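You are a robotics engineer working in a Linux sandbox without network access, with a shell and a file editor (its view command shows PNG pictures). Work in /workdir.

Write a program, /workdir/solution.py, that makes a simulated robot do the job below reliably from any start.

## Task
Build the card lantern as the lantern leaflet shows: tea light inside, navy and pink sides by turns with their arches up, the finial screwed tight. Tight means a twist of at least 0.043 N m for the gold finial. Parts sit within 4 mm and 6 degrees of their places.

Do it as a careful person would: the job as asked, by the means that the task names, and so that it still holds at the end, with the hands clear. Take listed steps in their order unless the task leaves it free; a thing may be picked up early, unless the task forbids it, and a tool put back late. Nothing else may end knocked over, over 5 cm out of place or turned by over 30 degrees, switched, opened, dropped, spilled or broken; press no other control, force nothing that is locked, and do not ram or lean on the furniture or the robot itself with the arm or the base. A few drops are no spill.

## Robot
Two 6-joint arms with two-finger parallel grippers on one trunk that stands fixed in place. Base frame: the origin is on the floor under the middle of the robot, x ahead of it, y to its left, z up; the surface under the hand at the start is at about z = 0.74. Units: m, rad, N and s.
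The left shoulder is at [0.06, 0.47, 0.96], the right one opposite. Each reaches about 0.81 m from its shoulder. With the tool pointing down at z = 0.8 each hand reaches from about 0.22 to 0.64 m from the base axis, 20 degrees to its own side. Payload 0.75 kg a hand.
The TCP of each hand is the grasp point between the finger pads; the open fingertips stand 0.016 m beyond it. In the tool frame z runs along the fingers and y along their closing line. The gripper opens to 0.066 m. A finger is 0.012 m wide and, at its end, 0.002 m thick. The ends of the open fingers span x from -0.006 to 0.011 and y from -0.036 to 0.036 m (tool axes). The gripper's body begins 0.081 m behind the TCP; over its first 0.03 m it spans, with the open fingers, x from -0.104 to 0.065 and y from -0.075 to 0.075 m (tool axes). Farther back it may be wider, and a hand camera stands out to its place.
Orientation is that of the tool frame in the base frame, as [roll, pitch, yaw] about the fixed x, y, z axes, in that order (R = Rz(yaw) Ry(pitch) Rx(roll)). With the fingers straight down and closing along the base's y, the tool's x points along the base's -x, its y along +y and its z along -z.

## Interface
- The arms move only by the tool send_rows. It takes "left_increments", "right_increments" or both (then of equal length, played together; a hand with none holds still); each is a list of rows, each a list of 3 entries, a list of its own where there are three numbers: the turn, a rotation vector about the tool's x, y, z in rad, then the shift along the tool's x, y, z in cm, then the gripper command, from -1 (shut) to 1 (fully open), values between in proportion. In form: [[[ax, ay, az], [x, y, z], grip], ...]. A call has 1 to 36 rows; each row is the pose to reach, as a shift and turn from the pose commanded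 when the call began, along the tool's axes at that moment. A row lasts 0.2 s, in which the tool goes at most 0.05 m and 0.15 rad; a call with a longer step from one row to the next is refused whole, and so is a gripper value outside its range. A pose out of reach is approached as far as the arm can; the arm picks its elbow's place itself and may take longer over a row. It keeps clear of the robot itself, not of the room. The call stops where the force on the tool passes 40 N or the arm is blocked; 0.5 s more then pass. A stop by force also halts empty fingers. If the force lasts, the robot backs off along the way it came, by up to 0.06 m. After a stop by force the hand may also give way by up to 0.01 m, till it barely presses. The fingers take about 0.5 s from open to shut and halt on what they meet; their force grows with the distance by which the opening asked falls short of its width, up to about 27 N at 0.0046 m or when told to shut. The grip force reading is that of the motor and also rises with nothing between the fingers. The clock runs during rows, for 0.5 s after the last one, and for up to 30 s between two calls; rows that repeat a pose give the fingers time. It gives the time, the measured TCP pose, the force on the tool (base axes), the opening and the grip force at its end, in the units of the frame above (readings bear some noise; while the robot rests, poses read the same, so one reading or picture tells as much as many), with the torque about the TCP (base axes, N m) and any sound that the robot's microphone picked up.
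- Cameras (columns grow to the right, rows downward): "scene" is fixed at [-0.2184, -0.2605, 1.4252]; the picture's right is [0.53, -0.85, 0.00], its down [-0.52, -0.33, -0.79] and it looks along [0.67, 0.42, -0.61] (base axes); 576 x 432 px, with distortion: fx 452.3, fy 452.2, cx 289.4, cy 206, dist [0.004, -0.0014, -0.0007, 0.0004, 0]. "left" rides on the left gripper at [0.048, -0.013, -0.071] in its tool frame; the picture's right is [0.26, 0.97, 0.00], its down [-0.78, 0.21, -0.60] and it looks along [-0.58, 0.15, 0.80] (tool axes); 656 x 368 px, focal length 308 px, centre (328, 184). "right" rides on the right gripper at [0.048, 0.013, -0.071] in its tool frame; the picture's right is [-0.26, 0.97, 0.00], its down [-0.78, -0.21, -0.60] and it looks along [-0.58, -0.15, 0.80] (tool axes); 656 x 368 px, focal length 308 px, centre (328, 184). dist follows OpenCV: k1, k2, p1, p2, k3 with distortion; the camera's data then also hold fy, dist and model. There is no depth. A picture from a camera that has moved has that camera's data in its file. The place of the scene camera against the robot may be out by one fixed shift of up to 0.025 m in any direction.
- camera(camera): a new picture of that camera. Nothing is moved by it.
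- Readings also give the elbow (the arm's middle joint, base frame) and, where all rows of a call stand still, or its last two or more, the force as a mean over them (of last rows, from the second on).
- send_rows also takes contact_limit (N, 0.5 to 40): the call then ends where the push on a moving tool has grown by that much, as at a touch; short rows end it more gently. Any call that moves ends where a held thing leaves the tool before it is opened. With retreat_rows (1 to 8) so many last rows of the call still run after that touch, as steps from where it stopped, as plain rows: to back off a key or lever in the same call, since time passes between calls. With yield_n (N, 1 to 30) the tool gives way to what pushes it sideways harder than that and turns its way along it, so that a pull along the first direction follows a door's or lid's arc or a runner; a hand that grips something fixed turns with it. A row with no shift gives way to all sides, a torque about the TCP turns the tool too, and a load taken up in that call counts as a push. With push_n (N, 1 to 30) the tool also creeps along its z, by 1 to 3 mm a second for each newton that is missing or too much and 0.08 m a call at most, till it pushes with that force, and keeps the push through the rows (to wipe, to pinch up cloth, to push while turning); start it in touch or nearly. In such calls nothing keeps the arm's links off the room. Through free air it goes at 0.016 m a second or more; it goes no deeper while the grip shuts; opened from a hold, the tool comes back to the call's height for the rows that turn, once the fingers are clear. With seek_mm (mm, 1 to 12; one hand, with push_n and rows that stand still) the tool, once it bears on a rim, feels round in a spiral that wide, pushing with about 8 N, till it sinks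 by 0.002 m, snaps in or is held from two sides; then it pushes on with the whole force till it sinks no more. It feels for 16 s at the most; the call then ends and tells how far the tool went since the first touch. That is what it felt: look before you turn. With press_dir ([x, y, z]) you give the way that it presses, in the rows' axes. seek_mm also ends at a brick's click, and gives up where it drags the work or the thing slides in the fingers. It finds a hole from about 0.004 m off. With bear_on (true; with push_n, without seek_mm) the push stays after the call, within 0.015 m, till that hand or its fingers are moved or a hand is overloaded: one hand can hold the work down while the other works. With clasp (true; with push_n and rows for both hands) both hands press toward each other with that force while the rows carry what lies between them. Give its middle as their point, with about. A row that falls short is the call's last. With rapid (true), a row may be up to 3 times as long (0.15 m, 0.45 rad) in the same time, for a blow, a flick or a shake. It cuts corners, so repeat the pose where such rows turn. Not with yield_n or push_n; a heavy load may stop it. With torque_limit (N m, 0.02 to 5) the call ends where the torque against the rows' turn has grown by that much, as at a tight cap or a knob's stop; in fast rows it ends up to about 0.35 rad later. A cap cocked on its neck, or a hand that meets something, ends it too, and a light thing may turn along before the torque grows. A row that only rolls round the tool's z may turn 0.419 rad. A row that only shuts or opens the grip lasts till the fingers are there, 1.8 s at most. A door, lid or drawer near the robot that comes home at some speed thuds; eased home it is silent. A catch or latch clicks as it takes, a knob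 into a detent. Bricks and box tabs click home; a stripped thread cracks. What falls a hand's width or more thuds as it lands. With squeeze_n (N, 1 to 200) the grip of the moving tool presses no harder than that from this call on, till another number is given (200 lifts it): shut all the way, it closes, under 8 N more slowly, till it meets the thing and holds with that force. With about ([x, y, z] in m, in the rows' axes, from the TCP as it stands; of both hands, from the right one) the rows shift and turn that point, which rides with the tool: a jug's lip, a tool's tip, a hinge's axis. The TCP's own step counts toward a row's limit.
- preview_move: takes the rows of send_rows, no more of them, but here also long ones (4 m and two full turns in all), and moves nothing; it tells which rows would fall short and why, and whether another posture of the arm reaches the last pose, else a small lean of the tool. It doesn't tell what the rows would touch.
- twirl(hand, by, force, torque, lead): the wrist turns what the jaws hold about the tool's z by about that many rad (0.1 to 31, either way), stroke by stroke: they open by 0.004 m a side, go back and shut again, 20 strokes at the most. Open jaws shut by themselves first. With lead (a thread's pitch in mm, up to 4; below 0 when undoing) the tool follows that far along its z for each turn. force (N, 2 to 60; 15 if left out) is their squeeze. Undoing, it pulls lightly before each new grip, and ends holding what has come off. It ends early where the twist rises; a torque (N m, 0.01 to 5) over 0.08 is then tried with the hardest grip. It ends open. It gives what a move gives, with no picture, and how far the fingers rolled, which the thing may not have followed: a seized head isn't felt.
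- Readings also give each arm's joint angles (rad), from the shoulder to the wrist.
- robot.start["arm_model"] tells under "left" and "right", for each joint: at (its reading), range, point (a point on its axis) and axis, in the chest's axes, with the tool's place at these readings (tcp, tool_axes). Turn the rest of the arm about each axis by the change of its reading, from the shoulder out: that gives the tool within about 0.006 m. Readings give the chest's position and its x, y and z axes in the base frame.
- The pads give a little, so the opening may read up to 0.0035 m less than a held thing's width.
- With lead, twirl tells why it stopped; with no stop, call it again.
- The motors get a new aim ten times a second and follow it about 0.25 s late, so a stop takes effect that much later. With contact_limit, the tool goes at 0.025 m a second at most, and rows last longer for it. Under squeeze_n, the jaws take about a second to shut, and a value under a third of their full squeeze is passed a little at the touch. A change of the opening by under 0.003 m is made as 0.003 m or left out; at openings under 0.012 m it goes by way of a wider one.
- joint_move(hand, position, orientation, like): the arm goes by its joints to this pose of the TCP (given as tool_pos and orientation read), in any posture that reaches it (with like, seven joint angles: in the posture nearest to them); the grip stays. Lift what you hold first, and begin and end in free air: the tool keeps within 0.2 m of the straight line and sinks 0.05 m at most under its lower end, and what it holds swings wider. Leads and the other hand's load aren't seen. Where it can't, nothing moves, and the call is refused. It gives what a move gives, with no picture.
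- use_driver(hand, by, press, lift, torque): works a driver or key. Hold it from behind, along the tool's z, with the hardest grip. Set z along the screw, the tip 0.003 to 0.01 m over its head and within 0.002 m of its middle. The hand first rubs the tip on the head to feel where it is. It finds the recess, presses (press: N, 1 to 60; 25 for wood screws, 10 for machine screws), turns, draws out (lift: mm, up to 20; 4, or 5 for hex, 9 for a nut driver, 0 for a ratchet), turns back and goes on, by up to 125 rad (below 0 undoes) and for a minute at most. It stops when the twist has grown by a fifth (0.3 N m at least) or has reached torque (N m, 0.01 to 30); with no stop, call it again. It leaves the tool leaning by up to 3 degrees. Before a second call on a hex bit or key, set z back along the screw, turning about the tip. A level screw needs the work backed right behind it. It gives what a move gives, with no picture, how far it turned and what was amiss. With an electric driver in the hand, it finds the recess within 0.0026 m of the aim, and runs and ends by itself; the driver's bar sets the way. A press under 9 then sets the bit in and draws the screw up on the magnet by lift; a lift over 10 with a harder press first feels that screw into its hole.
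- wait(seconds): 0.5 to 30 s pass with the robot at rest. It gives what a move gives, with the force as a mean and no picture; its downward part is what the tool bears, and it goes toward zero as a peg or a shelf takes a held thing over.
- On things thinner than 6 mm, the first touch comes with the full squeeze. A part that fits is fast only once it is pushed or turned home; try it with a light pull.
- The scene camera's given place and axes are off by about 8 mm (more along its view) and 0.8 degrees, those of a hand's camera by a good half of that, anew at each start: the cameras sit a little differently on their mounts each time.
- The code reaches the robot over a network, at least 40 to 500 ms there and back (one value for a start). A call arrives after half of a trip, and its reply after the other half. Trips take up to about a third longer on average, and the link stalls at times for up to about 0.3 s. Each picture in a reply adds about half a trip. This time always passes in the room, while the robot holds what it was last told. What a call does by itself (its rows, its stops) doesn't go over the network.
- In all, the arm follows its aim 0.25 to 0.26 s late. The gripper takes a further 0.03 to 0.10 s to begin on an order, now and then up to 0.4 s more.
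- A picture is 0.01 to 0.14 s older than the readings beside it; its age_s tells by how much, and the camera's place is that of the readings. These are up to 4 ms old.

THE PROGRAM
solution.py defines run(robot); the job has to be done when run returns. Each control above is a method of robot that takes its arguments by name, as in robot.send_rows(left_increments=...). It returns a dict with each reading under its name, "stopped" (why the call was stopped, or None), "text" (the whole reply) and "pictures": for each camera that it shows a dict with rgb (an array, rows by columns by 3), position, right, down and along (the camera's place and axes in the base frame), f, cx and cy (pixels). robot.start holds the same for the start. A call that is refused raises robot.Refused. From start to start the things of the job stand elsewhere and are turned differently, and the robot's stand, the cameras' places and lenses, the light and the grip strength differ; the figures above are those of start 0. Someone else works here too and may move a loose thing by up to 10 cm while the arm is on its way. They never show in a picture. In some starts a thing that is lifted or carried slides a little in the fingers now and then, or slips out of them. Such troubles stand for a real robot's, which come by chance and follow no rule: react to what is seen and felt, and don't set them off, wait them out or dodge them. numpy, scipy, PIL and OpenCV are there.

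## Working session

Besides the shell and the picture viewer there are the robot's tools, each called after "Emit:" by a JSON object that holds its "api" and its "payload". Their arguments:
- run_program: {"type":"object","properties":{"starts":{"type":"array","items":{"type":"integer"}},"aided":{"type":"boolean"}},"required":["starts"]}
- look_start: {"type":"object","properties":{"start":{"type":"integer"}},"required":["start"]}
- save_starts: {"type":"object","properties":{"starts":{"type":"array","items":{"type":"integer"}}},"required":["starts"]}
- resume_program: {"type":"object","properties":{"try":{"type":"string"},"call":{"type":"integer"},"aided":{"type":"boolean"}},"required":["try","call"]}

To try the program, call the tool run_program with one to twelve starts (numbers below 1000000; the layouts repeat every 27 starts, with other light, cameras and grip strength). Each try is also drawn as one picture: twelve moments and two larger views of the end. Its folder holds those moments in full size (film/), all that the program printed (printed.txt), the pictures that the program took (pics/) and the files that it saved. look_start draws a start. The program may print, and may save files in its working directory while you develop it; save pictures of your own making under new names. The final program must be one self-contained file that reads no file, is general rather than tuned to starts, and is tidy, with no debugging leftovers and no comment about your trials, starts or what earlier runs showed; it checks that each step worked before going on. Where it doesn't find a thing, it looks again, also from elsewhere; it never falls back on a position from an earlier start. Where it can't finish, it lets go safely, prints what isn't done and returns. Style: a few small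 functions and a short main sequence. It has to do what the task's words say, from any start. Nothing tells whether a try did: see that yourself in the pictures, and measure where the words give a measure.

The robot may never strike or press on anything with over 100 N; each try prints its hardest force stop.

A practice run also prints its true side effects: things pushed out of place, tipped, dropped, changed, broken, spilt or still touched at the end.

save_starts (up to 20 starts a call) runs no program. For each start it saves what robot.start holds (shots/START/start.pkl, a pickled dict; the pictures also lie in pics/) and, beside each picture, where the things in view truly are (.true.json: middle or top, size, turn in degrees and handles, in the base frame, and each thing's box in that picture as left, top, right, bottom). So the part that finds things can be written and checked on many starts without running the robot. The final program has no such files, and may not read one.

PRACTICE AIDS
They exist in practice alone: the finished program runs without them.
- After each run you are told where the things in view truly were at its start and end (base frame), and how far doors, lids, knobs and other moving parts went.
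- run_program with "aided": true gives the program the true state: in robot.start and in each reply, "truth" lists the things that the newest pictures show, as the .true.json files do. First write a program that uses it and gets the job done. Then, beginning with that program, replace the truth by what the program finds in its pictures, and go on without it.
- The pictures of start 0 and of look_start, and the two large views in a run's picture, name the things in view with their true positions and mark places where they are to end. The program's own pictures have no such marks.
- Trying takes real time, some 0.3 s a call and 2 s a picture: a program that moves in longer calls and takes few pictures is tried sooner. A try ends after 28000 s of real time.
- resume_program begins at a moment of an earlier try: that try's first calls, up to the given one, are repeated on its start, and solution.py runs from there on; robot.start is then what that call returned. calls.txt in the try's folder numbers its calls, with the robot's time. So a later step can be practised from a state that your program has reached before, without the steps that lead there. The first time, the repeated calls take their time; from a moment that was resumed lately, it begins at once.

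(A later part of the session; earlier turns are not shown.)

Emit:
{"api": "run_program", "payload": {"starts": [18,20,21,26,100,101,102,103,104,105,106,107]}}

```text
start 18: the program ran to its end; ended at 1114 s after 485 calls; force stops 0; side effects: none; picture: runs/042_start18/film.png
truly, at the start (base frame, m): grooved post middle [0.518, 0.171, 0.81], turned -60.0 degrees; grooved post middle [0.518, 0.223, 0.81], turned -60.0 degrees; grooved post middle [0.518, 0.275, 0.81], turned -60.0 degrees; grooved post middle [0.576, 0.171, 0.81], turned -60.0 degrees; grooved post middle [0.576, 0.223, 0.81], turned -60.0 degrees; grooved post middle [0.576, 0.275, 0.81], turned -60.0 degrees; navy star side middle [0.514, -0.12, 0.8], turned -90.0 degrees; pink flower side middle [0.514, -0.196, 0.8], turned -90.0 degrees; navy star side middle [0.514, -0.272, 0.8], turned -90.0 degrees; pink flower side middle [0.58, -0.12, 0.8], turned -90.0 degrees; navy star side middle [0.58, -0.196, 0.8], turned -90.0 degrees; pink flower side middle [0.58, -0.272, 0.8], turned -90.0 degrees; battery tea light middle [0.375, 0.03, 0.768], turned 154.0 degrees; crown ring middle [0.385, 0.215, 0.762], turned -90.0 degrees; lantern roof middle [0.319, -0.223, 0.78], turned 113.0 degrees; gold finial middle [0.391, -0.067, 0.761], turned -72.0 degrees
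truly, at the end (base frame, m): grooved post middle [0.556, -0.011, 0.814], turned -147.0 degrees; grooved post middle [0.552, 0.042, 0.814], turned -87.0 degrees; grooved post middle [0.511, -0.038, 0.814], turned -88.0 degrees; grooved post middle [0.507, 0.065, 0.814], turned -147.0 degrees; grooved post middle [0.462, 0.038, 0.814], turned -88.0 degrees; grooved post middle [0.463, -0.015, 0.814], turned -28.0 degrees; navy star side middle [0.464, 0.01, 0.818], turned -89.0 degrees; pink flower side middle [0.484, 0.05, 0.818], turned -148.0 degrees; navy star side middle [0.532, -0.026, 0.818], turned -147.0 degrees; pink flower side middle [0.487, -0.028, 0.818], turned -27.0 degrees; navy star side middle [0.53, 0.052, 0.818], turned -27.0 degrees; pink flower side middle [0.553, 0.014, 0.818], turned -88.0 degrees; crown ring middle [0.353, 0.129, 0.759], turned -90.0 degrees; lantern roof middle [0.319, -0.223, 0.78], turned 113.0 degrees; gold finial middle [0.391, -0.067, 0.761], turned -72.0 degrees
                                                                                                                                                                                                                                                                                                                                                                                                                                                                                                                                                                                                                                                                                                                                                                                                                                                                                                                                                                                                                                                                                                                                                                                                                                                                                                                                                                                                                         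                                                                                                                                                                                                                                                                                                                                                                                                                                                                                                                                                                                                                                                                                                                                                                                                                                                                                                                                                                                                                                                                                                                                                          
[485 1114s] END

start 20: the program ran to its end; ended at 585 s after 245 calls; force stops 0; side effects: none; picture: runs/042_start20/film.png
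truly, at the start (base frame, m): grooved post middle [0.518, 0.171, 0.81], turned -60.0 degrees; grooved post middle [0.518, 0.223, 0.81], turned -60.0 degrees; grooved post middle [0.518, 0.275, 0.81], turned -60.0 degrees; grooved post middle [0.576, 0.172, 0.81], turned -60.0 degrees; grooved post middle [0.576, 0.224, 0.81], turned -60.0 degrees; grooved post middle [0.576, 0.276, 0.81], turned -60.0 degrees; navy star side middle [0.514, -0.12, 0.8], turned -90.0 degrees; pink flower side middle [0.516, -0.196, 0.8], turned -90.0 degrees; navy star side middle [0.516, -0.272, 0.8], turned -90.0 degrees; pink flower side middle [0.58, -0.12, 0.8], turned -90.0 degrees; navy star side middle [0.58, -0.196, 0.8], turned -90.0 degrees; pink flower side middle [0.58, -0.272, 0.8], turned -90.0 degrees; battery tea light middle [0.401, 0.029, 0.768], turned 79.0 degrees; crown ring middle [0.385, 0.215, 0.762], turned -90.0 degrees; lantern roof middle [0.33, -0.237, 0.78], turned 144.0 degrees; gold finial middle [0.4, -0.084, 0.761], turned -20.0 degrees
truly, at the end (base frame, m): grooved post middle [0.549, -0.014, 0.814], turned -150.0 degrees; grooved post middle [0.607, 0.132, 0.755], turned -52.0 degrees; grooved post middle [0.503, -0.039, 0.814], turned -90.0 degrees; grooved post middle [0.576, 0.171, 0.81], turned -60.0 degrees; grooved post middle [0.576, 0.223, 0.81], turned -60.0 degrees; grooved post middle [0.576, 0.275, 0.81], turned -60.0 degrees; navy star side middle [0.514, -0.12, 0.8], turned -90.0 degrees; pink flower side middle [0.517, -0.196, 0.8], turned -90.0 degrees; navy star side middle [0.517, -0.272, 0.8], turned -90.0 degrees; pink flower side middle [0.58, -0.12, 0.8], turned -90.0 degrees; navy star side middle [0.58, -0.196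, 0.8], turned -90.0 degrees; pink flower side middle [0.58, -0.272, 0.8], turned -90.0 degrees; battery tea light middle [0.503, 0.011, 0.781], turned 79.0 degrees; crown ring middle [0.385, 0.215, 0.762], turned -90.0 degrees; lantern roof middle [0.33, -0.237, 0.78], turned 144.0 degrees; gold finial middle [0.4, -0.084, 0.761], turned -20.0 degrees
                                                                                                                                                                                                                                                                                                                                                                                                                                                                                                                                                                                                                                                                                                                                                                                                                                                                                                                                                                                                                                                                                                                                                                                                                                                                                                                                                                                                                                                                                                                                                                                                                                                                                                                                                                                                                                                                                                                                                                                                                                                                                                                             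                                                                                                                                                                                                                                                                                                                                                                                                                                                       
[245 585s] END

start 21: the program ran to its end; ended at 1376 s after 610 calls; force stops 0; side effects: none; picture: runs/042_start21/film.png
truly, at the start (base frame, m): grooved post middle [0.518, 0.272, 0.81], turned -60.0 degrees; grooved post middle [0.518, 0.324, 0.81], turned -60.0 degrees; grooved post middle [0.518, 0.376, 0.81], turned -60.0 degrees; grooved post middle [0.576, 0.272, 0.81], turned -60.0 degrees; grooved post middle [0.576, 0.324, 0.81], turned -60.0 degrees; grooved post middle [0.576, 0.376, 0.81], turned -60.0 degrees; navy star side middle [0.514, -0.02, 0.8], turned -90.0 degrees; pink flower side middle [0.514, -0.096, 0.8], turned -90.0 degrees; navy star side middle [0.514, -0.172, 0.8], turned -90.0 degrees; pink flower side middle [0.58, -0.02, 0.8], turned -90.0 degrees; navy star side middle [0.58, -0.096, 0.8], turned -90.0 degrees; pink flower side middle [0.58, -0.172, 0.8], turned -90.0 degrees; battery tea light middle [0.399, 0.152, 0.768], turned -94.0 degrees; crown ring middle [0.385, 0.315, 0.762], turned -90.0 degrees; lantern roof middle [0.318, -0.136, 0.78], turned 104.0 degrees; gold finial middle [0.397, 0.056, 0.761], turned 157.0 degrees
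truly, at the end (base frame, m): grooved post middle [0.491, 0.062, 0.814], turned -101.0 degrees; grooved post middle [0.45, 0.095, 0.814], turned -41.0 degrees; pink flower side middle [0.471, 0.077, 0.818], turned -41.0 degrees; lantern roof middle [0.501, 0.111, 0.899], turned 136.0 degrees; gold finial middle [0.501, 0.111, 0.932], turned 173.0 degrees; lantern project board middle [0.457, 0.11, 0.754], turned -90.0 degrees; lantern plinth middle [0.501, 0.111, 0.759], turned -100.0 degrees
                                                                                                                                                                                                                                                                                                                                                                                                                                                                                                                                                                                                                                                                                                                                                                                                                                                                                                                                                                                                                                                                                                                                                                                                                                                                                                                                                                                                                                                                                                                                                                                                                                                                                                                                                                                                                                                                                                                                                                         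                                                                                                                                                                                                                                                                                                                                                                                                                                                                                                                                                                                                          
[610 1376s] END

start 26: the program ran to its end; ended at 1351 s after 604 calls; force stops 0; side effects: none; picture: runs/042_start26/film.png
truly, at the start (base frame, m): grooved post middle [0.518, 0.171, 0.81], turned -60.0 degrees; grooved post middle [0.518, 0.223, 0.81], turned -60.0 degrees; grooved post middle [0.518, 0.275, 0.81], turned -60.0 degrees; grooved post middle [0.576, 0.172, 0.81], turned -60.0 degrees; grooved post middle [0.576, 0.224, 0.81], turned -60.0 degrees; grooved post middle [0.576, 0.276, 0.81], turned -60.0 degrees; navy star side middle [0.516, -0.12, 0.8], turned -90.0 degrees; pink flower side middle [0.516, -0.196, 0.8], turned -90.0 degrees; navy star side middle [0.516, -0.272, 0.8], turned -90.0 degrees; pink flower side middle [0.582, -0.12, 0.8], turned -90.0 degrees; navy star side middle [0.582, -0.196, 0.8], turned -90.0 degrees; pink flower side middle [0.582, -0.272, 0.8], turned -90.0 degrees; crown ring middle [0.385, 0.215, 0.762], turned -90.0 degrees; lantern roof middle [0.356, -0.236, 0.78], turned 153.0 degrees; gold finial middle [0.391, -0.02, 0.761], turned 154.0 degrees
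truly, at the end (base frame, m): grooved post middle [0.552, 0.042, 0.814], turned -97.0 degrees; grooved post middle [0.498, -0.03, 0.814], turned -98.0 degrees; grooved post middle [0.512, 0.072, 0.814], turned -158.0 degrees; grooved post middle [0.463, 0.053, 0.814], turned -97.0 degrees; grooved post middle [0.455, 0.0, 0.814], turned -38.0 degrees; navy star side middle [0.459, 0.026, 0.818], turned -98.0 degrees; pink flower side middle [0.487, 0.062, 0.818], turned -157.0 degrees; navy star side middle [0.521, -0.022, 0.818], turned -158.0 degrees; pink flower side middle [0.477, -0.016, 0.818], turned -37.0 degrees; navy star side middle [0.531, 0.056, 0.818], turned -38.0 degrees; crown ring middle [0.504, 0.02, 0.871], turned 143.0 degrees; lantern roof middle [0.504, 0.02, 0.899], turned 140.0 degrees; gold finial middle [0.504, 0.02, 0.932], turned 150.0 degrees
                                                                                                                                                                                                                                                                                                                                                                                                                                                                                                                                                                                                                                                                                                                                                                                                                                                                                                                                                                                                                                                                                                                                                                                                                                                                                                                                                                                                                                                                                                                                                                      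                                                                                                                                                                                                                                                                                                                                                                                                                                                                                                                                                                                                                                                                                                                                                                                                                                                                                                                                                                                                             
[604 1351s] END

start 100: the program ran to its end; ended at 1339 s after 588 calls; force stops 0; side effects: none; picture: runs/042_start100/film.png
truly, at the start (base frame, m): grooved post middle [0.518, 0.272, 0.81], turned -60.0 degrees; grooved post middle [0.518, 0.324, 0.81], turned -60.0 degrees; grooved post middle [0.518, 0.376, 0.81], turned -60.0 degrees; grooved post middle [0.576, 0.272, 0.81], turned -60.0 degrees; grooved post middle [0.576, 0.324, 0.81], turned -60.0 degrees; grooved post middle [0.576, 0.376, 0.81], turned -60.0 degrees; navy star side middle [0.514, -0.02, 0.8], turned -90.0 degrees; pink flower side middle [0.514, -0.096, 0.8], turned -90.0 degrees; navy star side middle [0.514, -0.172, 0.8], turned -90.0 degrees; pink flower side middle [0.58, -0.02, 0.8], turned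 -90.0 degrees; navy star side middle [0.58, -0.096, 0.8], turned -90.0 degrees; pink flower side middle [0.58, -0.172, 0.8], turned -90.0 degrees; battery tea light middle [0.382, 0.145, 0.768], turned -69.0 degrees; crown ring middle [0.385, 0.315, 0.762], turned -90.0 degrees; lantern roof middle [0.35, -0.1, 0.78], turned 57.0 degrees; gold finial middle [0.377, 0.081, 0.761], turned -99.0 degrees
truly, at the end (base frame, m): grooved post middle [0.554, 0.136, 0.814], turned -100.0 degrees; grooved post middle [0.457, 0.097, 0.814], turned -160.0 degrees; grooved post middle [0.514, 0.167, 0.814], turned -160.0 degrees; grooved post middle [0.464, 0.15, 0.814], turned -100.0 degrees; navy star side middle [0.46, 0.123, 0.818], turned -99.0 degrees; navy star side middle [0.533, 0.15, 0.818], turned -40.0 degrees; pink flower side middle [0.489, 0.158, 0.818], turned -160.0 degrees; crown ring middle [0.505, 0.115, 0.871], turned -99.0 degrees; lantern roof middle [0.505, 0.115, 0.899], turned 78.0 degrees; gold finial middle [0.505, 0.115, 0.932], turned -67.0 degrees; lantern project board middle [0.457, 0.11, 0.754], turned -90.0 degrees; lantern plinth middle [0.505, 0.115, 0.759], turned -99.0 degrees
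                                                                                                                                                                                                                                                                                                                                                                                                                                                                                                                                                                                                                                                                                                                                                                                                                                                                                                                                                                                                                                                                                                                                                                                                                                                                                                                                                                                                                                                                                                                                                                                                                                                                                                                                                                                                                                                                                                                                                                                                                                                                                                                                                                                                                                                                                                                                                                                                                                                                                                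                                                                                   
[588 1339s] END

start 101: the program ran to its end; ended at 1341 s after 573 calls; force stops 0; side effects: none; picture: runs/042_start101/film.png
truly, at the start (base frame, m): grooved post middle [0.518, 0.171, 0.81], turned -60.0 degrees; grooved post middle [0.518, 0.223, 0.81], turned -60.0 degrees; grooved post middle [0.518, 0.275, 0.81], turned -60.0 degrees; grooved post middle [0.576, 0.171, 0.81], turned -60.0 degrees; grooved post middle [0.576, 0.223, 0.81], turned -60.0 degrees; grooved post middle [0.576, 0.275, 0.81], turned -60.0 degrees; navy star side middle [0.514, -0.12, 0.8], turned -90.0 degrees; pink flower side middle [0.516, -0.196, 0.8], turned -90.0 degrees; navy star side middle [0.516, -0.272, 0.8], turned -90.0 degrees; pink flower side middle [0.58, -0.12, 0.8], turned -90.0 degrees; navy star side middle [0.58, -0.196, 0.8], turned -90.0 degrees; pink flower side middle [0.58, -0.272, 0.8], turned -90.0 degrees; crown ring middle [0.385, 0.215, 0.762], turned -90.0 degrees; lantern roof middle [0.33, -0.237, 0.78], turned 144.0 degrees; gold finial middle [0.4, -0.084, 0.761], turned -20.0 degrees
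truly, at the end (base frame, m): grooved post middle [0.553, 0.032, 0.814], turned -99.0 degrees; grooved post middle [0.457, -0.007, 0.814], turned -159.0 degrees; grooved post middle [0.513, 0.064, 0.814], turned -159.0 degrees; grooved post middle [0.464, 0.046, 0.814], turned -99.0 degrees; navy star side middle [0.46, 0.019, 0.818], turned -99.0 degrees; pink flower side middle [0.488, 0.054, 0.818], turned -159.0 degrees; pink flower side middle [0.476, -0.023, 0.818], turned -39.0 degrees; navy star side middle [0.533, 0.047, 0.818], turned -39.0 degrees; crown ring middle [0.504, 0.012, 0.871], turned -39.0 degrees; lantern roof middle [0.504, 0.012, 0.899], turned 78.0 degrees; gold finial middle [0.504, 0.012, 0.932], turned 76.0 degrees
                                                                                                                                                                                                                                                                                                                                                                                                                                                                                                                                                                                                                                                                                                                                                                                                                                                                                                                                                                                                                                                                                                                                                                                                                                                                                                                                                                                                                                                                                                                                                                                                                                                                                                        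                                                                                                                                                                                                                                                                                                                                                                                                                                                                                                                                                                                                                                                                                                                                                                                                                                                                           
[573 1340s] END

start 102: the program ran to its end; ended at 1219 s after 547 calls; force stops 0; side effects: none; picture: runs/042_start102/film.png
truly, at the start (base frame, m): grooved post middle [0.518, 0.272, 0.81], turned -60.0 degrees; grooved post middle [0.518, 0.324, 0.81], turned -60.0 degrees; grooved post middle [0.518, 0.376, 0.81], turned -60.0 degrees; grooved post middle [0.576, 0.272, 0.81], turned -60.0 degrees; grooved post middle [0.576, 0.324, 0.81], turned -60.0 degrees; grooved post middle [0.576, 0.376, 0.81], turned -60.0 degrees; navy star side middle [0.514, -0.02, 0.8], turned -90.0 degrees; pink flower side middle [0.514, -0.096, 0.8], turned -90.0 degrees; navy star side middle [0.514, -0.172, 0.8], turned -90.0 degrees; pink flower side middle [0.58, -0.02, 0.8], turned -90.0 degrees; navy star side middle [0.58, -0.096, 0.8], turned -90.0 degrees; pink flower side middle [0.58, -0.172, 0.8], turned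 -90.0 degrees; battery tea light middle [0.399, 0.152, 0.768], turned -94.0 degrees; crown ring middle [0.385, 0.315, 0.762], turned -90.0 degrees; lantern roof middle [0.318, -0.136, 0.78], turned 104.0 degrees; gold finial middle [0.397, 0.056, 0.761], turned 157.0 degrees
truly, at the end (base frame, m): grooved post middle [0.545, 0.083, 0.814], turned -155.0 degrees; grooved post middle [0.497, 0.062, 0.814], turned -95.0 degrees; grooved post middle [0.458, 0.143, 0.814], turned -95.0 degrees; grooved post middle [0.453, 0.09, 0.814], turned -35.0 degrees; navy star side middle [0.456, 0.116, 0.818], turned -95.0 degrees; navy star side middle [0.52, 0.071, 0.818], turned -155.0 degrees; pink flower side middle [0.476, 0.075, 0.818], turned -35.0 degrees; lantern roof middle [0.501, 0.112, 0.899], turned 143.0 degrees; gold finial middle [0.501, 0.112, 0.932], turned 175.0 degrees; lantern project board middle [0.457, 0.11, 0.754], turned -90.0 degrees; lantern plinth middle [0.501, 0.112, 0.759], turned -94.0 degrees
                                                                                                                                                                                                                                                                                                                                                                                                                                                                                                                                                                                                                                                                                                                                                                                                                                                                                                                                                                                                                                                                                                                                                                                                                                                                                                                                                                                                             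                                                                                                                                                                                                                                                                                                                                                                                                                                                                                                                                                                                                                                                                                                                                                                                                                                                                                                                                                                                                                                                                                                                                                                      
[547 1219s] END

start 103: the program ran to its end; ended at 1291 s after 540 calls; force stops 0; side effects: none; picture: runs/042_start103/film.png
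truly, at the start (base frame, m): grooved post middle [0.518, 0.071, 0.81], turned -60.0 degrees; grooved post middle [0.518, 0.123, 0.81], turned -60.0 degrees; grooved post middle [0.518, 0.175, 0.81], turned -60.0 degrees; grooved post middle [0.576, 0.071, 0.81], turned -60.0 degrees; grooved post middle [0.576, 0.123, 0.81], turned -60.0 degrees; grooved post middle [0.576, 0.175, 0.81], turned -60.0 degrees; navy star side middle [0.514, -0.22, 0.8], turned -90.0 degrees; pink flower side middle [0.514, -0.296, 0.8], turned -90.0 degrees; navy star side middle [0.514, -0.372, 0.8], turned -90.0 degrees; pink flower side middle [0.58, -0.22, 0.8], turned -90.0 degrees; navy star side middle [0.58, -0.296, 0.8], turned -90.0 degrees; pink flower side middle [0.58, -0.372, 0.8], turned -90.0 degrees; battery tea light middle [0.379, -0.043, 0.768], turned -78.0 degrees; crown ring middle [0.385, 0.115, 0.762], turned -90.0 degrees; lantern roof middle [0.339, -0.329, 0.78], turned -78.0 degrees; gold finial middle [0.376, -0.176, 0.761], turned 159.0 degrees
truly, at the end (base frame, m): grooved post middle [0.498, -0.143, 0.814], turned -98.0 degrees; grooved post middle [0.552, -0.07, 0.814], turned -98.0 degrees; grooved post middle [0.463, -0.06, 0.814], turned -97.0 degrees; grooved post middle [0.509, -0.04, 0.814], turned -37.0 degrees; grooved post middle [0.455, -0.112, 0.814], turned -38.0 degrees; navy star side middle [0.459, -0.087, 0.818], turned -97.0 degrees; pink flower side middle [0.477, -0.128, 0.818], turned 143.0 degrees; navy star side middle [0.532, -0.057, 0.818], turned -37.0 degrees; pink flower side middle [0.487, -0.051, 0.818], turned -157.0 degrees; crown ring middle [0.504, -0.092, 0.871], turned -97.0 degrees; lantern roof middle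 [0.504, -0.092, 0.899], turned -160.0 degrees; gold finial middle [0.504, -0.092, 0.932], turned 172.0 degrees; lantern plinth middle [0.504, -0.092, 0.759], turned -97.0 degrees; lantern project board middle [0.457, -0.09, 0.754], turned -90.0 degrees
                                                                                                                                                                                                                                                                                                                                                                                                                                                                                                                                                                                                                                                                                                                                                                                                                                                                                                                                                                                                                                                                                                                                                                                                                                                                                                                                                                                                                                                                                                                                                                                                                                                                                                                                                                                                                                                                                                                                                                                                                                                                                                                                                                                                                                  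                                                                                                                                                                                                                                                                                                                                                 
[540 1290s] END

start 104: the program ran to its end; ended at 1209 s after 575 calls; force stops 0; side effects: none; picture: runs/042_start104/film.png
truly, at the start (base frame, m): grooved post middle [0.518, 0.171, 0.81], turned -60.0 degrees; grooved post middle [0.518, 0.223, 0.81], turned -60.0 degrees; grooved post middle [0.518, 0.275, 0.81], turned -60.0 degrees; grooved post middle [0.576, 0.171, 0.81], turned -60.0 degrees; grooved post middle [0.576, 0.223, 0.81], turned -60.0 degrees; grooved post middle [0.576, 0.275, 0.81], turned -60.0 degrees; navy star side middle [0.514, -0.12, 0.8], turned -90.0 degrees; pink flower side middle [0.514, -0.196, 0.8], turned -90.0 degrees; navy star side middle [0.514, -0.272, 0.8], turned -90.0 degrees; pink flower side middle [0.58, -0.12, 0.8], turned -90.0 degrees; navy star side middle [0.58, -0.196, 0.8], turned -90.0 degrees; pink flower side middle [0.58, -0.272, 0.8], turned -90.0 degrees; battery tea light middle [0.395, 0.06, 0.768], turned 124.0 degrees; crown ring middle [0.385, 0.215, 0.762], turned -90.0 degrees; lantern roof middle [0.348, -0.136, 0.78], turned 173.0 degrees; gold finial middle [0.413, -0.031, 0.761], turned 22.0 degrees
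truly, at the end (base frame, m): grooved post middle [0.514, 0.06, 0.814], turned -155.0 degrees; grooved post middle [0.466, 0.038, 0.815], turned -95.0 degrees; grooved post middle [0.46, -0.014, 0.814], turned -35.0 degrees; navy star side middle [0.463, 0.011, 0.818], turned -95.0 degrees; pink flower side middle [0.489, 0.048, 0.818], turned -154.0 degrees; lantern roof middle [0.509, 0.008, 0.899], turned -157.0 degrees; gold finial middle [0.509, 0.008, 0.932], turned 40.0 degrees; lantern project board middle [0.457, 0.01, 0.754], turned -90.0 degrees
                                                                                                                                                                                                                                                                                                                                                                                                                                                                                                                                                                                                                                                                                                                                                                                                                                                                                                                                                                                                                                                                                                                                                                                                                                                                                                                                                                                                                                                                                                                                                                                                                                                                                                                                                                                                                                                                                                        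                                                                                                                                                                                                                                                                                                                                                                                                                                                                                                                                                                                                                                                                           
[575 1209s] END

start 105: the program ran to its end; ended at 1241 s after 533 calls; force stops 0; side effects: none; picture: runs/042_start105/film.png
truly, at the start (base frame, m): grooved post middle [0.518, 0.171, 0.81], turned -60.0 degrees; grooved post middle [0.518, 0.223, 0.81], turned -60.0 degrees; grooved post middle [0.518, 0.275, 0.81], turned -60.0 degrees; grooved post middle [0.576, 0.171, 0.81], turned -60.0 degrees; grooved post middle [0.576, 0.223, 0.81], turned -60.0 degrees; grooved post middle [0.576, 0.275, 0.81], turned -60.0 degrees; navy star side middle [0.514, -0.12, 0.8], turned -90.0 degrees; pink flower side middle [0.514, -0.196, 0.8], turned -90.0 degrees; navy star side middle [0.514, -0.272, 0.8], turned -90.0 degrees; pink flower side middle [0.58, -0.12, 0.8], turned -90.0 degrees; navy star side middle [0.58, -0.196, 0.8], turned -90.0 degrees; pink flower side middle [0.58, -0.272, 0.8], turned -90.0 degrees; battery tea light middle [0.39, 0.033, 0.768], turned 16.0 degrees; crown ring middle [0.385, 0.215, 0.762], turned -90.0 degrees; lantern roof middle [0.361, -0.207, 0.78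], turned -57.0 degrees; gold finial middle [0.365, -0.032, 0.761], turned -90.0 degrees
truly, at the end (base frame, m): grooved post middle [0.556, -0.02, 0.814], turned -157.0 degrees; grooved post middle [0.507, -0.04, 0.814], turned -97.0 degrees; grooved post middle [0.466, -0.01, 0.814], turned -157.0 degrees; grooved post middle [0.471, 0.043, 0.814], turned -97.0 degrees; navy star side middle [0.468, 0.015, 0.818], turned -97.0 degrees; navy star side middle [0.53, -0.031, 0.818], turned -157.0 degrees; pink flower side middle [0.486, -0.026, 0.818], turned -37.0 degrees; crown ring middle [0.512, 0.011, 0.871], turned -37.0 degrees; lantern roof middle [0.512, 0.011, 0.899], turned -39.0 degrees; gold finial middle [0.512, 0.011, 0.932], turned -77.0 degrees
                                                                                                                                                                                                                                                                                                                                                                                                                                                                                                                                                                                                                                                                                                                                                                                                                                                                                                                                                                                                                                                                                                                                                                                                                                                                                                                                                                                                                                                                                                                                                                                                                                                                                  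                                                                                                                                                                                                                                                                                                                                                                                                                                                                                                                                                                                                                                                                                                                                                                                                                                                                                                 
[533 1241s] END

start 106: the program ran to its end; ended at 1380 s after 573 calls; force stops 0; side effects: none; picture: runs/042_start106/film.png
truly, at the start (base frame, m): grooved post middle [0.518, 0.272, 0.81], turned -60.0 degrees; grooved post middle [0.518, 0.324, 0.81], turned -60.0 degrees; grooved post middle [0.518, 0.376, 0.81], turned -60.0 degrees; grooved post middle [0.576, 0.272, 0.81], turned -60.0 degrees; grooved post middle [0.576, 0.324, 0.81], turned -60.0 degrees; grooved post middle [0.576, 0.376, 0.81], turned -60.0 degrees; navy star side middle [0.514, -0.02, 0.8], turned -90.0 degrees; pink flower side middle [0.514, -0.096, 0.8], turned -90.0 degrees; navy star side middle [0.514, -0.172, 0.8], turned -90.0 degrees; pink flower side middle [0.58, -0.02, 0.8], turned -90.0 degrees; navy star side middle [0.58, -0.096, 0.8], turned -90.0 degrees; pink flower side middle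 [0.58, -0.172, 0.8], turned -90.0 degrees; battery tea light middle [0.392, 0.168, 0.768], turned 34.0 degrees; crown ring middle [0.385, 0.315, 0.762], turned -90.0 degrees; lantern roof middle [0.386, -0.131, 0.78], turned 18.0 degrees; gold finial middle [0.409, 0.025, 0.761], turned 44.0 degrees
truly, at the end (base frame, m): grooved post middle [0.551, 0.136, 0.814], turned -98.0 degrees; grooved post middle [0.456, 0.095, 0.814], turned -158.0 degrees; grooved post middle [0.51, 0.166, 0.814], turned -158.0 degrees; grooved post middle [0.461, 0.147, 0.814], turned -98.0 degrees; navy star side middle [0.458, 0.12, 0.818], turned -98.0 degrees; pink flower side middle [0.475, 0.078, 0.818], turned -38.0 degrees; navy star side middle [0.53, 0.15, 0.818], turned -38.0 degrees; pink flower side middle [0.485, 0.156, 0.818], turned -158.0 degrees; crown ring middle [0.502, 0.114, 0.871], turned 142.0 degrees; lantern roof middle [0.502, 0.114, 0.899], turned -40.0 degrees; gold finial middle [0.502, 0.114, 0.932], turned 60.0 degrees; lantern project board middle [0.457, 0.11, 0.754], turned -90.0 degrees; lantern plinth middle [0.502, 0.114, 0.759], turned -97.0 degrees
                                                                                                                                                                                                                                                                                                                                                                                                                                                                                                                                                                                                                                                                                                                                                                                                                                                                                                                                                                                                                                                                                                                                                                                                                                                  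                                                                                                                                                                                                                                                                                                                                                                                                                                                                                                                                                                                                                                                                                                                                                                                                                                                                                                                                                                                                                                                                                                                                                                                                                                                                                                                                 
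[573 1380s] END

start 107: the program ran to its end; ended at 1175 s after 593 calls; force stops 0; side effects: none; picture: runs/042_start107/film.png
truly, at the start (base frame, m): grooved post middle [0.518, 0.171, 0.81], turned -60.0 degrees; grooved post middle [0.518, 0.223, 0.81], turned -60.0 degrees; grooved post middle [0.518, 0.275, 0.81], turned -60.0 degrees; grooved post middle [0.576, 0.171, 0.81], turned -60.0 degrees; grooved post middle [0.576, 0.223, 0.81], turned -60.0 degrees; grooved post middle [0.576, 0.275, 0.81], turned -60.0 degrees; navy star side middle [0.516, -0.12, 0.8], turned -90.0 degrees; pink flower side middle [0.516, -0.196, 0.8], turned -90.0 degrees; navy star side middle [0.516, -0.272, 0.8], turned -90.0 degrees; pink flower side middle [0.582, -0.12, 0.8], turned -90.0 degrees; navy star side middle [0.582, -0.196, 0.8], turned -90.0 degrees; pink flower side middle [0.582, -0.272, 0.8], turned -90.0 degrees; battery tea light middle [0.365, 0.052, 0.768], turned -90.0 degrees; crown ring middle [0.385, 0.215, 0.762], turned -90.0 degrees; lantern roof middle [0.356, -0.236, 0.78], turned 153.0 degrees; gold finial middle [0.391, -0.02, 0.761], turned 154.0 degrees
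truly, at the end (base frame, m): grooved post middle [0.556, 0.036, 0.814], turned -97.0 degrees; grooved post middle [0.503, -0.037, 0.814], turned -98.0 degrees; grooved post middle [0.467, 0.046, 0.814], turned -98.0 degrees; grooved post middle [0.459, -0.006, 0.814], turned -38.0 degrees; navy star side middle [0.464, 0.019, 0.818], turned -97.0 degrees; pink flower side middle [0.481, -0.022, 0.818], turned -37.0 degrees; lantern roof middle [0.508, 0.014, 0.899], turned 140.0 degrees; gold finial middle [0.508, 0.014, 0.932], turned 165.0 degrees
                                                                                                                                                                                                                                                                                                                                                                                                                                                                                                                                                                                                                                                                                                                                                                                                                                                                                                                                                                                                                                                                                                                                                                                                                                                                                                                                                                                                                                                                                                                                                                                                                                                                                                                                                                                                                                                                                                              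                                                                                                                                                                                                                                                                                                                                                                                                                                                                                                                                                                                                                                                                     
[593 1175s] END
```

```bash
cd /workdir; wc -l src/*; grep -vE "^\s*$" runs/042_start18/printed.txt | tail -60 | cut -c1-260
```

```text
  186 src/1_geometry.py
  154 src/2_parts.py
  355 src/3_vision.py
  152 src/4_arm.py
  145 src/5_plan.py
  270 src/6_hands.py
  322 src/7_steps.py
  118 src/8_main.py
 1702 total
[464 1062s]   fit r plinth 0.64 m0 [ 0.18 -0.25 -0.01][-0.   -0.01 -0.04]
[464 1062s]   fit r crown ring 0.85 m0 [ 0.17 -0.05 -0.15][-0.15 -0.04  0.13]
[464 1062s]   fit r post 0.83 m1 [-0.01 -0.07 -0.04][-0.02  0.47  0.82]
[464 1062s]   fit r post 0.65 m0 [ 0.   -0.02  0.  ][ 0.27 -0.75  0.15]
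[464 1062s]   fit r post 0.82 m0 [0.   0.01 0.02][ 0.13 -0.25 -0.75]
[464 1062s]   fit r post 0.86 m0 [ 0.01 -0.   -0.02][-0.26  0.46  0.44]
[464 1062s]   fit r post 0.83 m0 [-0.    0.03 -0.01][-0.05  0.32 -0.68]
[464 1062s]   fit r post 0.90 m0 [-0.03  0.03  0.01][-0.25  0.21  0.21]
[466 1066s]   fit r board 0.84 m0 [-0.04 -0.01 -0.02][-0. -0.  0.]
[466 1066s]   fit r plinth 0.64 m1 [-0.24 -0.17 -0.  ][ 0.    0.   -0.18]
[466 1066s]   fit r plinth 0.52 m0 [-0.07 -0.54  0.06][-0.    0.   -0.53]
[466 1066s]   fit r crown ring 0.90 m1 [-0.15 -0.12 -0.05][ 0.09 -0.05 -0.01]
[466 1066s]   fit r post 0.81 m1 [-0.01 -0.12 -0.03][0.05 0.41 0.25]
[466 1066s]   fit r post 0.69 m0 [-0.    0.01 -0.  ][-0.17  0.02  0.05]
[466 1066s]   fit r post 0.81 m0 [-0.    0.02  0.02][ 0.06 -0.18 -0.59]
[466 1066s]   fit r post 0.79 m0 [-0.01  0.02 -0.  ][0.04 0.22 0.36]
[466 1066s]   fit r post 0.89 m1 [-0.   -0.02 -0.01][-0.03  0.3  -1.04]
[466 1066s]   fit r post 0.88 m0 [-0.03  0.03  0.01][-0.24  0.19  0.24]
[466 1066s]  lid [-1.91  0.68 14.98  0.09  0.09 -0.23] [-1.02  0.49  0.79][ 1.95  7.29 -1.29]
[470 1071s]   fit r board 0.82 m1 [ 0.07 -0.1  -0.07][-0.02 -0.01 -0.02]
[470 1071s]   fit r plinth 0.65 m1 [ 0.32 -0.13 -0.04][-0.   -0.    0.02]
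[470 1071s]   fit r plinth 0.64 m0 [ 0.37 -0.13 -0.05][-0.   -0.01 -0.08]
[470 1071s]   fit r crown ring 0.87 m1 [0.03 0.01 0.15][ 0.22  0.11 -0.09]
[470 1071s]   fit r post 0.80 m0 [-0.01 -0.08 -0.02][-0.38  0.32 -0.43]
[470 1071s]   fit r post 0.65 m0 [-0.01  0.02 -0.01][ 0.29 -0.91 -0.05]
[470 1071s]   fit r post 0.82 m0 [-0.    0.02  0.03][ 0.14 -0.15 -0.59]
[470 1071s]   fit r post 0.77 m0 [-0.01  0.01  0.  ][-0.21  0.02  0.28]
[470 1071s]   fit r post 0.86 m0 [ 0.   -0.01  0.  ][-0.04  0.34 -0.34]
[470 1071s]   fit r post 0.89 m0 [-0.05  0.05  0.01][-0.23  0.15  0.15]
[470 1071s]  lid [0.82 0.29 6.18 0.33 0.54 0.33] [-1.14  0.54  0.76][ 2.09  7.51 -1.27]
[472 1076s]   fit r board 0.86 m0 [ 0.04  0.   -0.  ][-0.   -0.01 -0.01]
[472 1076s]   fit r plinth 0.64 m1 [-0.04  0.24  0.06][-0.01 -0.    0.16]
[472 1076s]   fit r plinth 0.62 m0 [-0.04  0.25  0.05][-0.   -0.01  0.12]
[472 1076s]   fit r crown ring 0.87 m1 [ 0.06  0.24 -0.05][0.64 0.   0.15]
[472 1076s]   fit r post 0.81 m1 [ 0.   -0.02 -0.02][0.01 0.61 1.37]
[472 1076s]   fit r post 0.63 m0 [-0.    0.01 -0.  ][ 0.21 -0.55  0.04]
[472 1076s]   fit r post 0.81 m0 [-0.    0.02  0.02][ 0.07 -0.18 -0.9 ]
[472 1076s]   fit r post 0.75 m0 [-0.01  0.01 -0.  ][ 0.05 -0.02  0.08]
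[472 1076s]   fit r post 0.85 m0 [ 0.01  0.01 -0.04][0.04 0.23 0.08]
[472 1076s]   fit r post 0.89 m0 [ 0.   -0.    0.02][-0.15  0.13 -0.21]
[472 1076s]  lid [ 0.51 -0.98  6.47  0.58  0.54  0.33] [-1.01  0.56  0.69][ 2.01  8.17 -1.39]
[474 1080s]   fit r board 0.80 m1 [-0.03 -0.09 -0.06][-0.02 -0.   -0.  ]
[474 1080s]   fit r plinth 0.67 m1 [-0.37 -0.16 -0.05][-0.    0.01 -0.  ]
[474 1080s]   fit r plinth 0.67 m0 [-0.37 -0.17 -0.04][-0.    0.01 -0.02]
[474 1080s]   fit r crown ring 0.87 m2 [-0.08 -0.16 -0.2 ][0.64 0.06 0.03]
[474 1080s]   fit r post 0.79 m0 [ 0.   -0.01 -0.01][-0.29  0.06  0.64]
[474 1080s]   fit r post 0.75 m0 [ 0.   -0.01 -0.  ][ 0.4  -0.16 -0.17]
[474 1080s]   fit r post 0.82 m1 [-0.01  0.03  0.01][ 0.13 -0.26 -0.99]
[474 1080s]   fit r post 0.78 m0 [0. 0. 0.][-0.15  0.01  0.09]
[474 1080s]   fit r post 0.86 m0 [ 0.01  0.   -0.03][-0.01  0.36 -0.09]
[474 1080s]   fit r post 0.90 m0 [-0.01  0.    0.01][-0.26  0.17 -0.1 ]
[474 1080s]  lid [ 2.07 -2.15  6.08  0.37  0.46  0.58] [-1.16  0.51  0.88][ 2.04  8.81 -1.43]
Once more, since the crown ring does not go home.
Stopped, since the crown ring could not be set. Not done: crown ring, roof, finial.
[477 1093s]  feed [-0.85  1.26 18.1   0.45  0.44  0.04]
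[478 1094s]  feed [-0.98  0.95 12.1   0.43  0.18  0.03]
[479 1096s]  feed [-0.95  0.74  6.63  0.33  0.45  0.21]
[480 1098s]  feed [ 1.02 -1.59  5.29 -0.33  0.37  0.68]
[481 1100s]  feed [ 1.69 -2.5   5.14 -0.6   0.15  0.8 ]
[485 1114s] END
```

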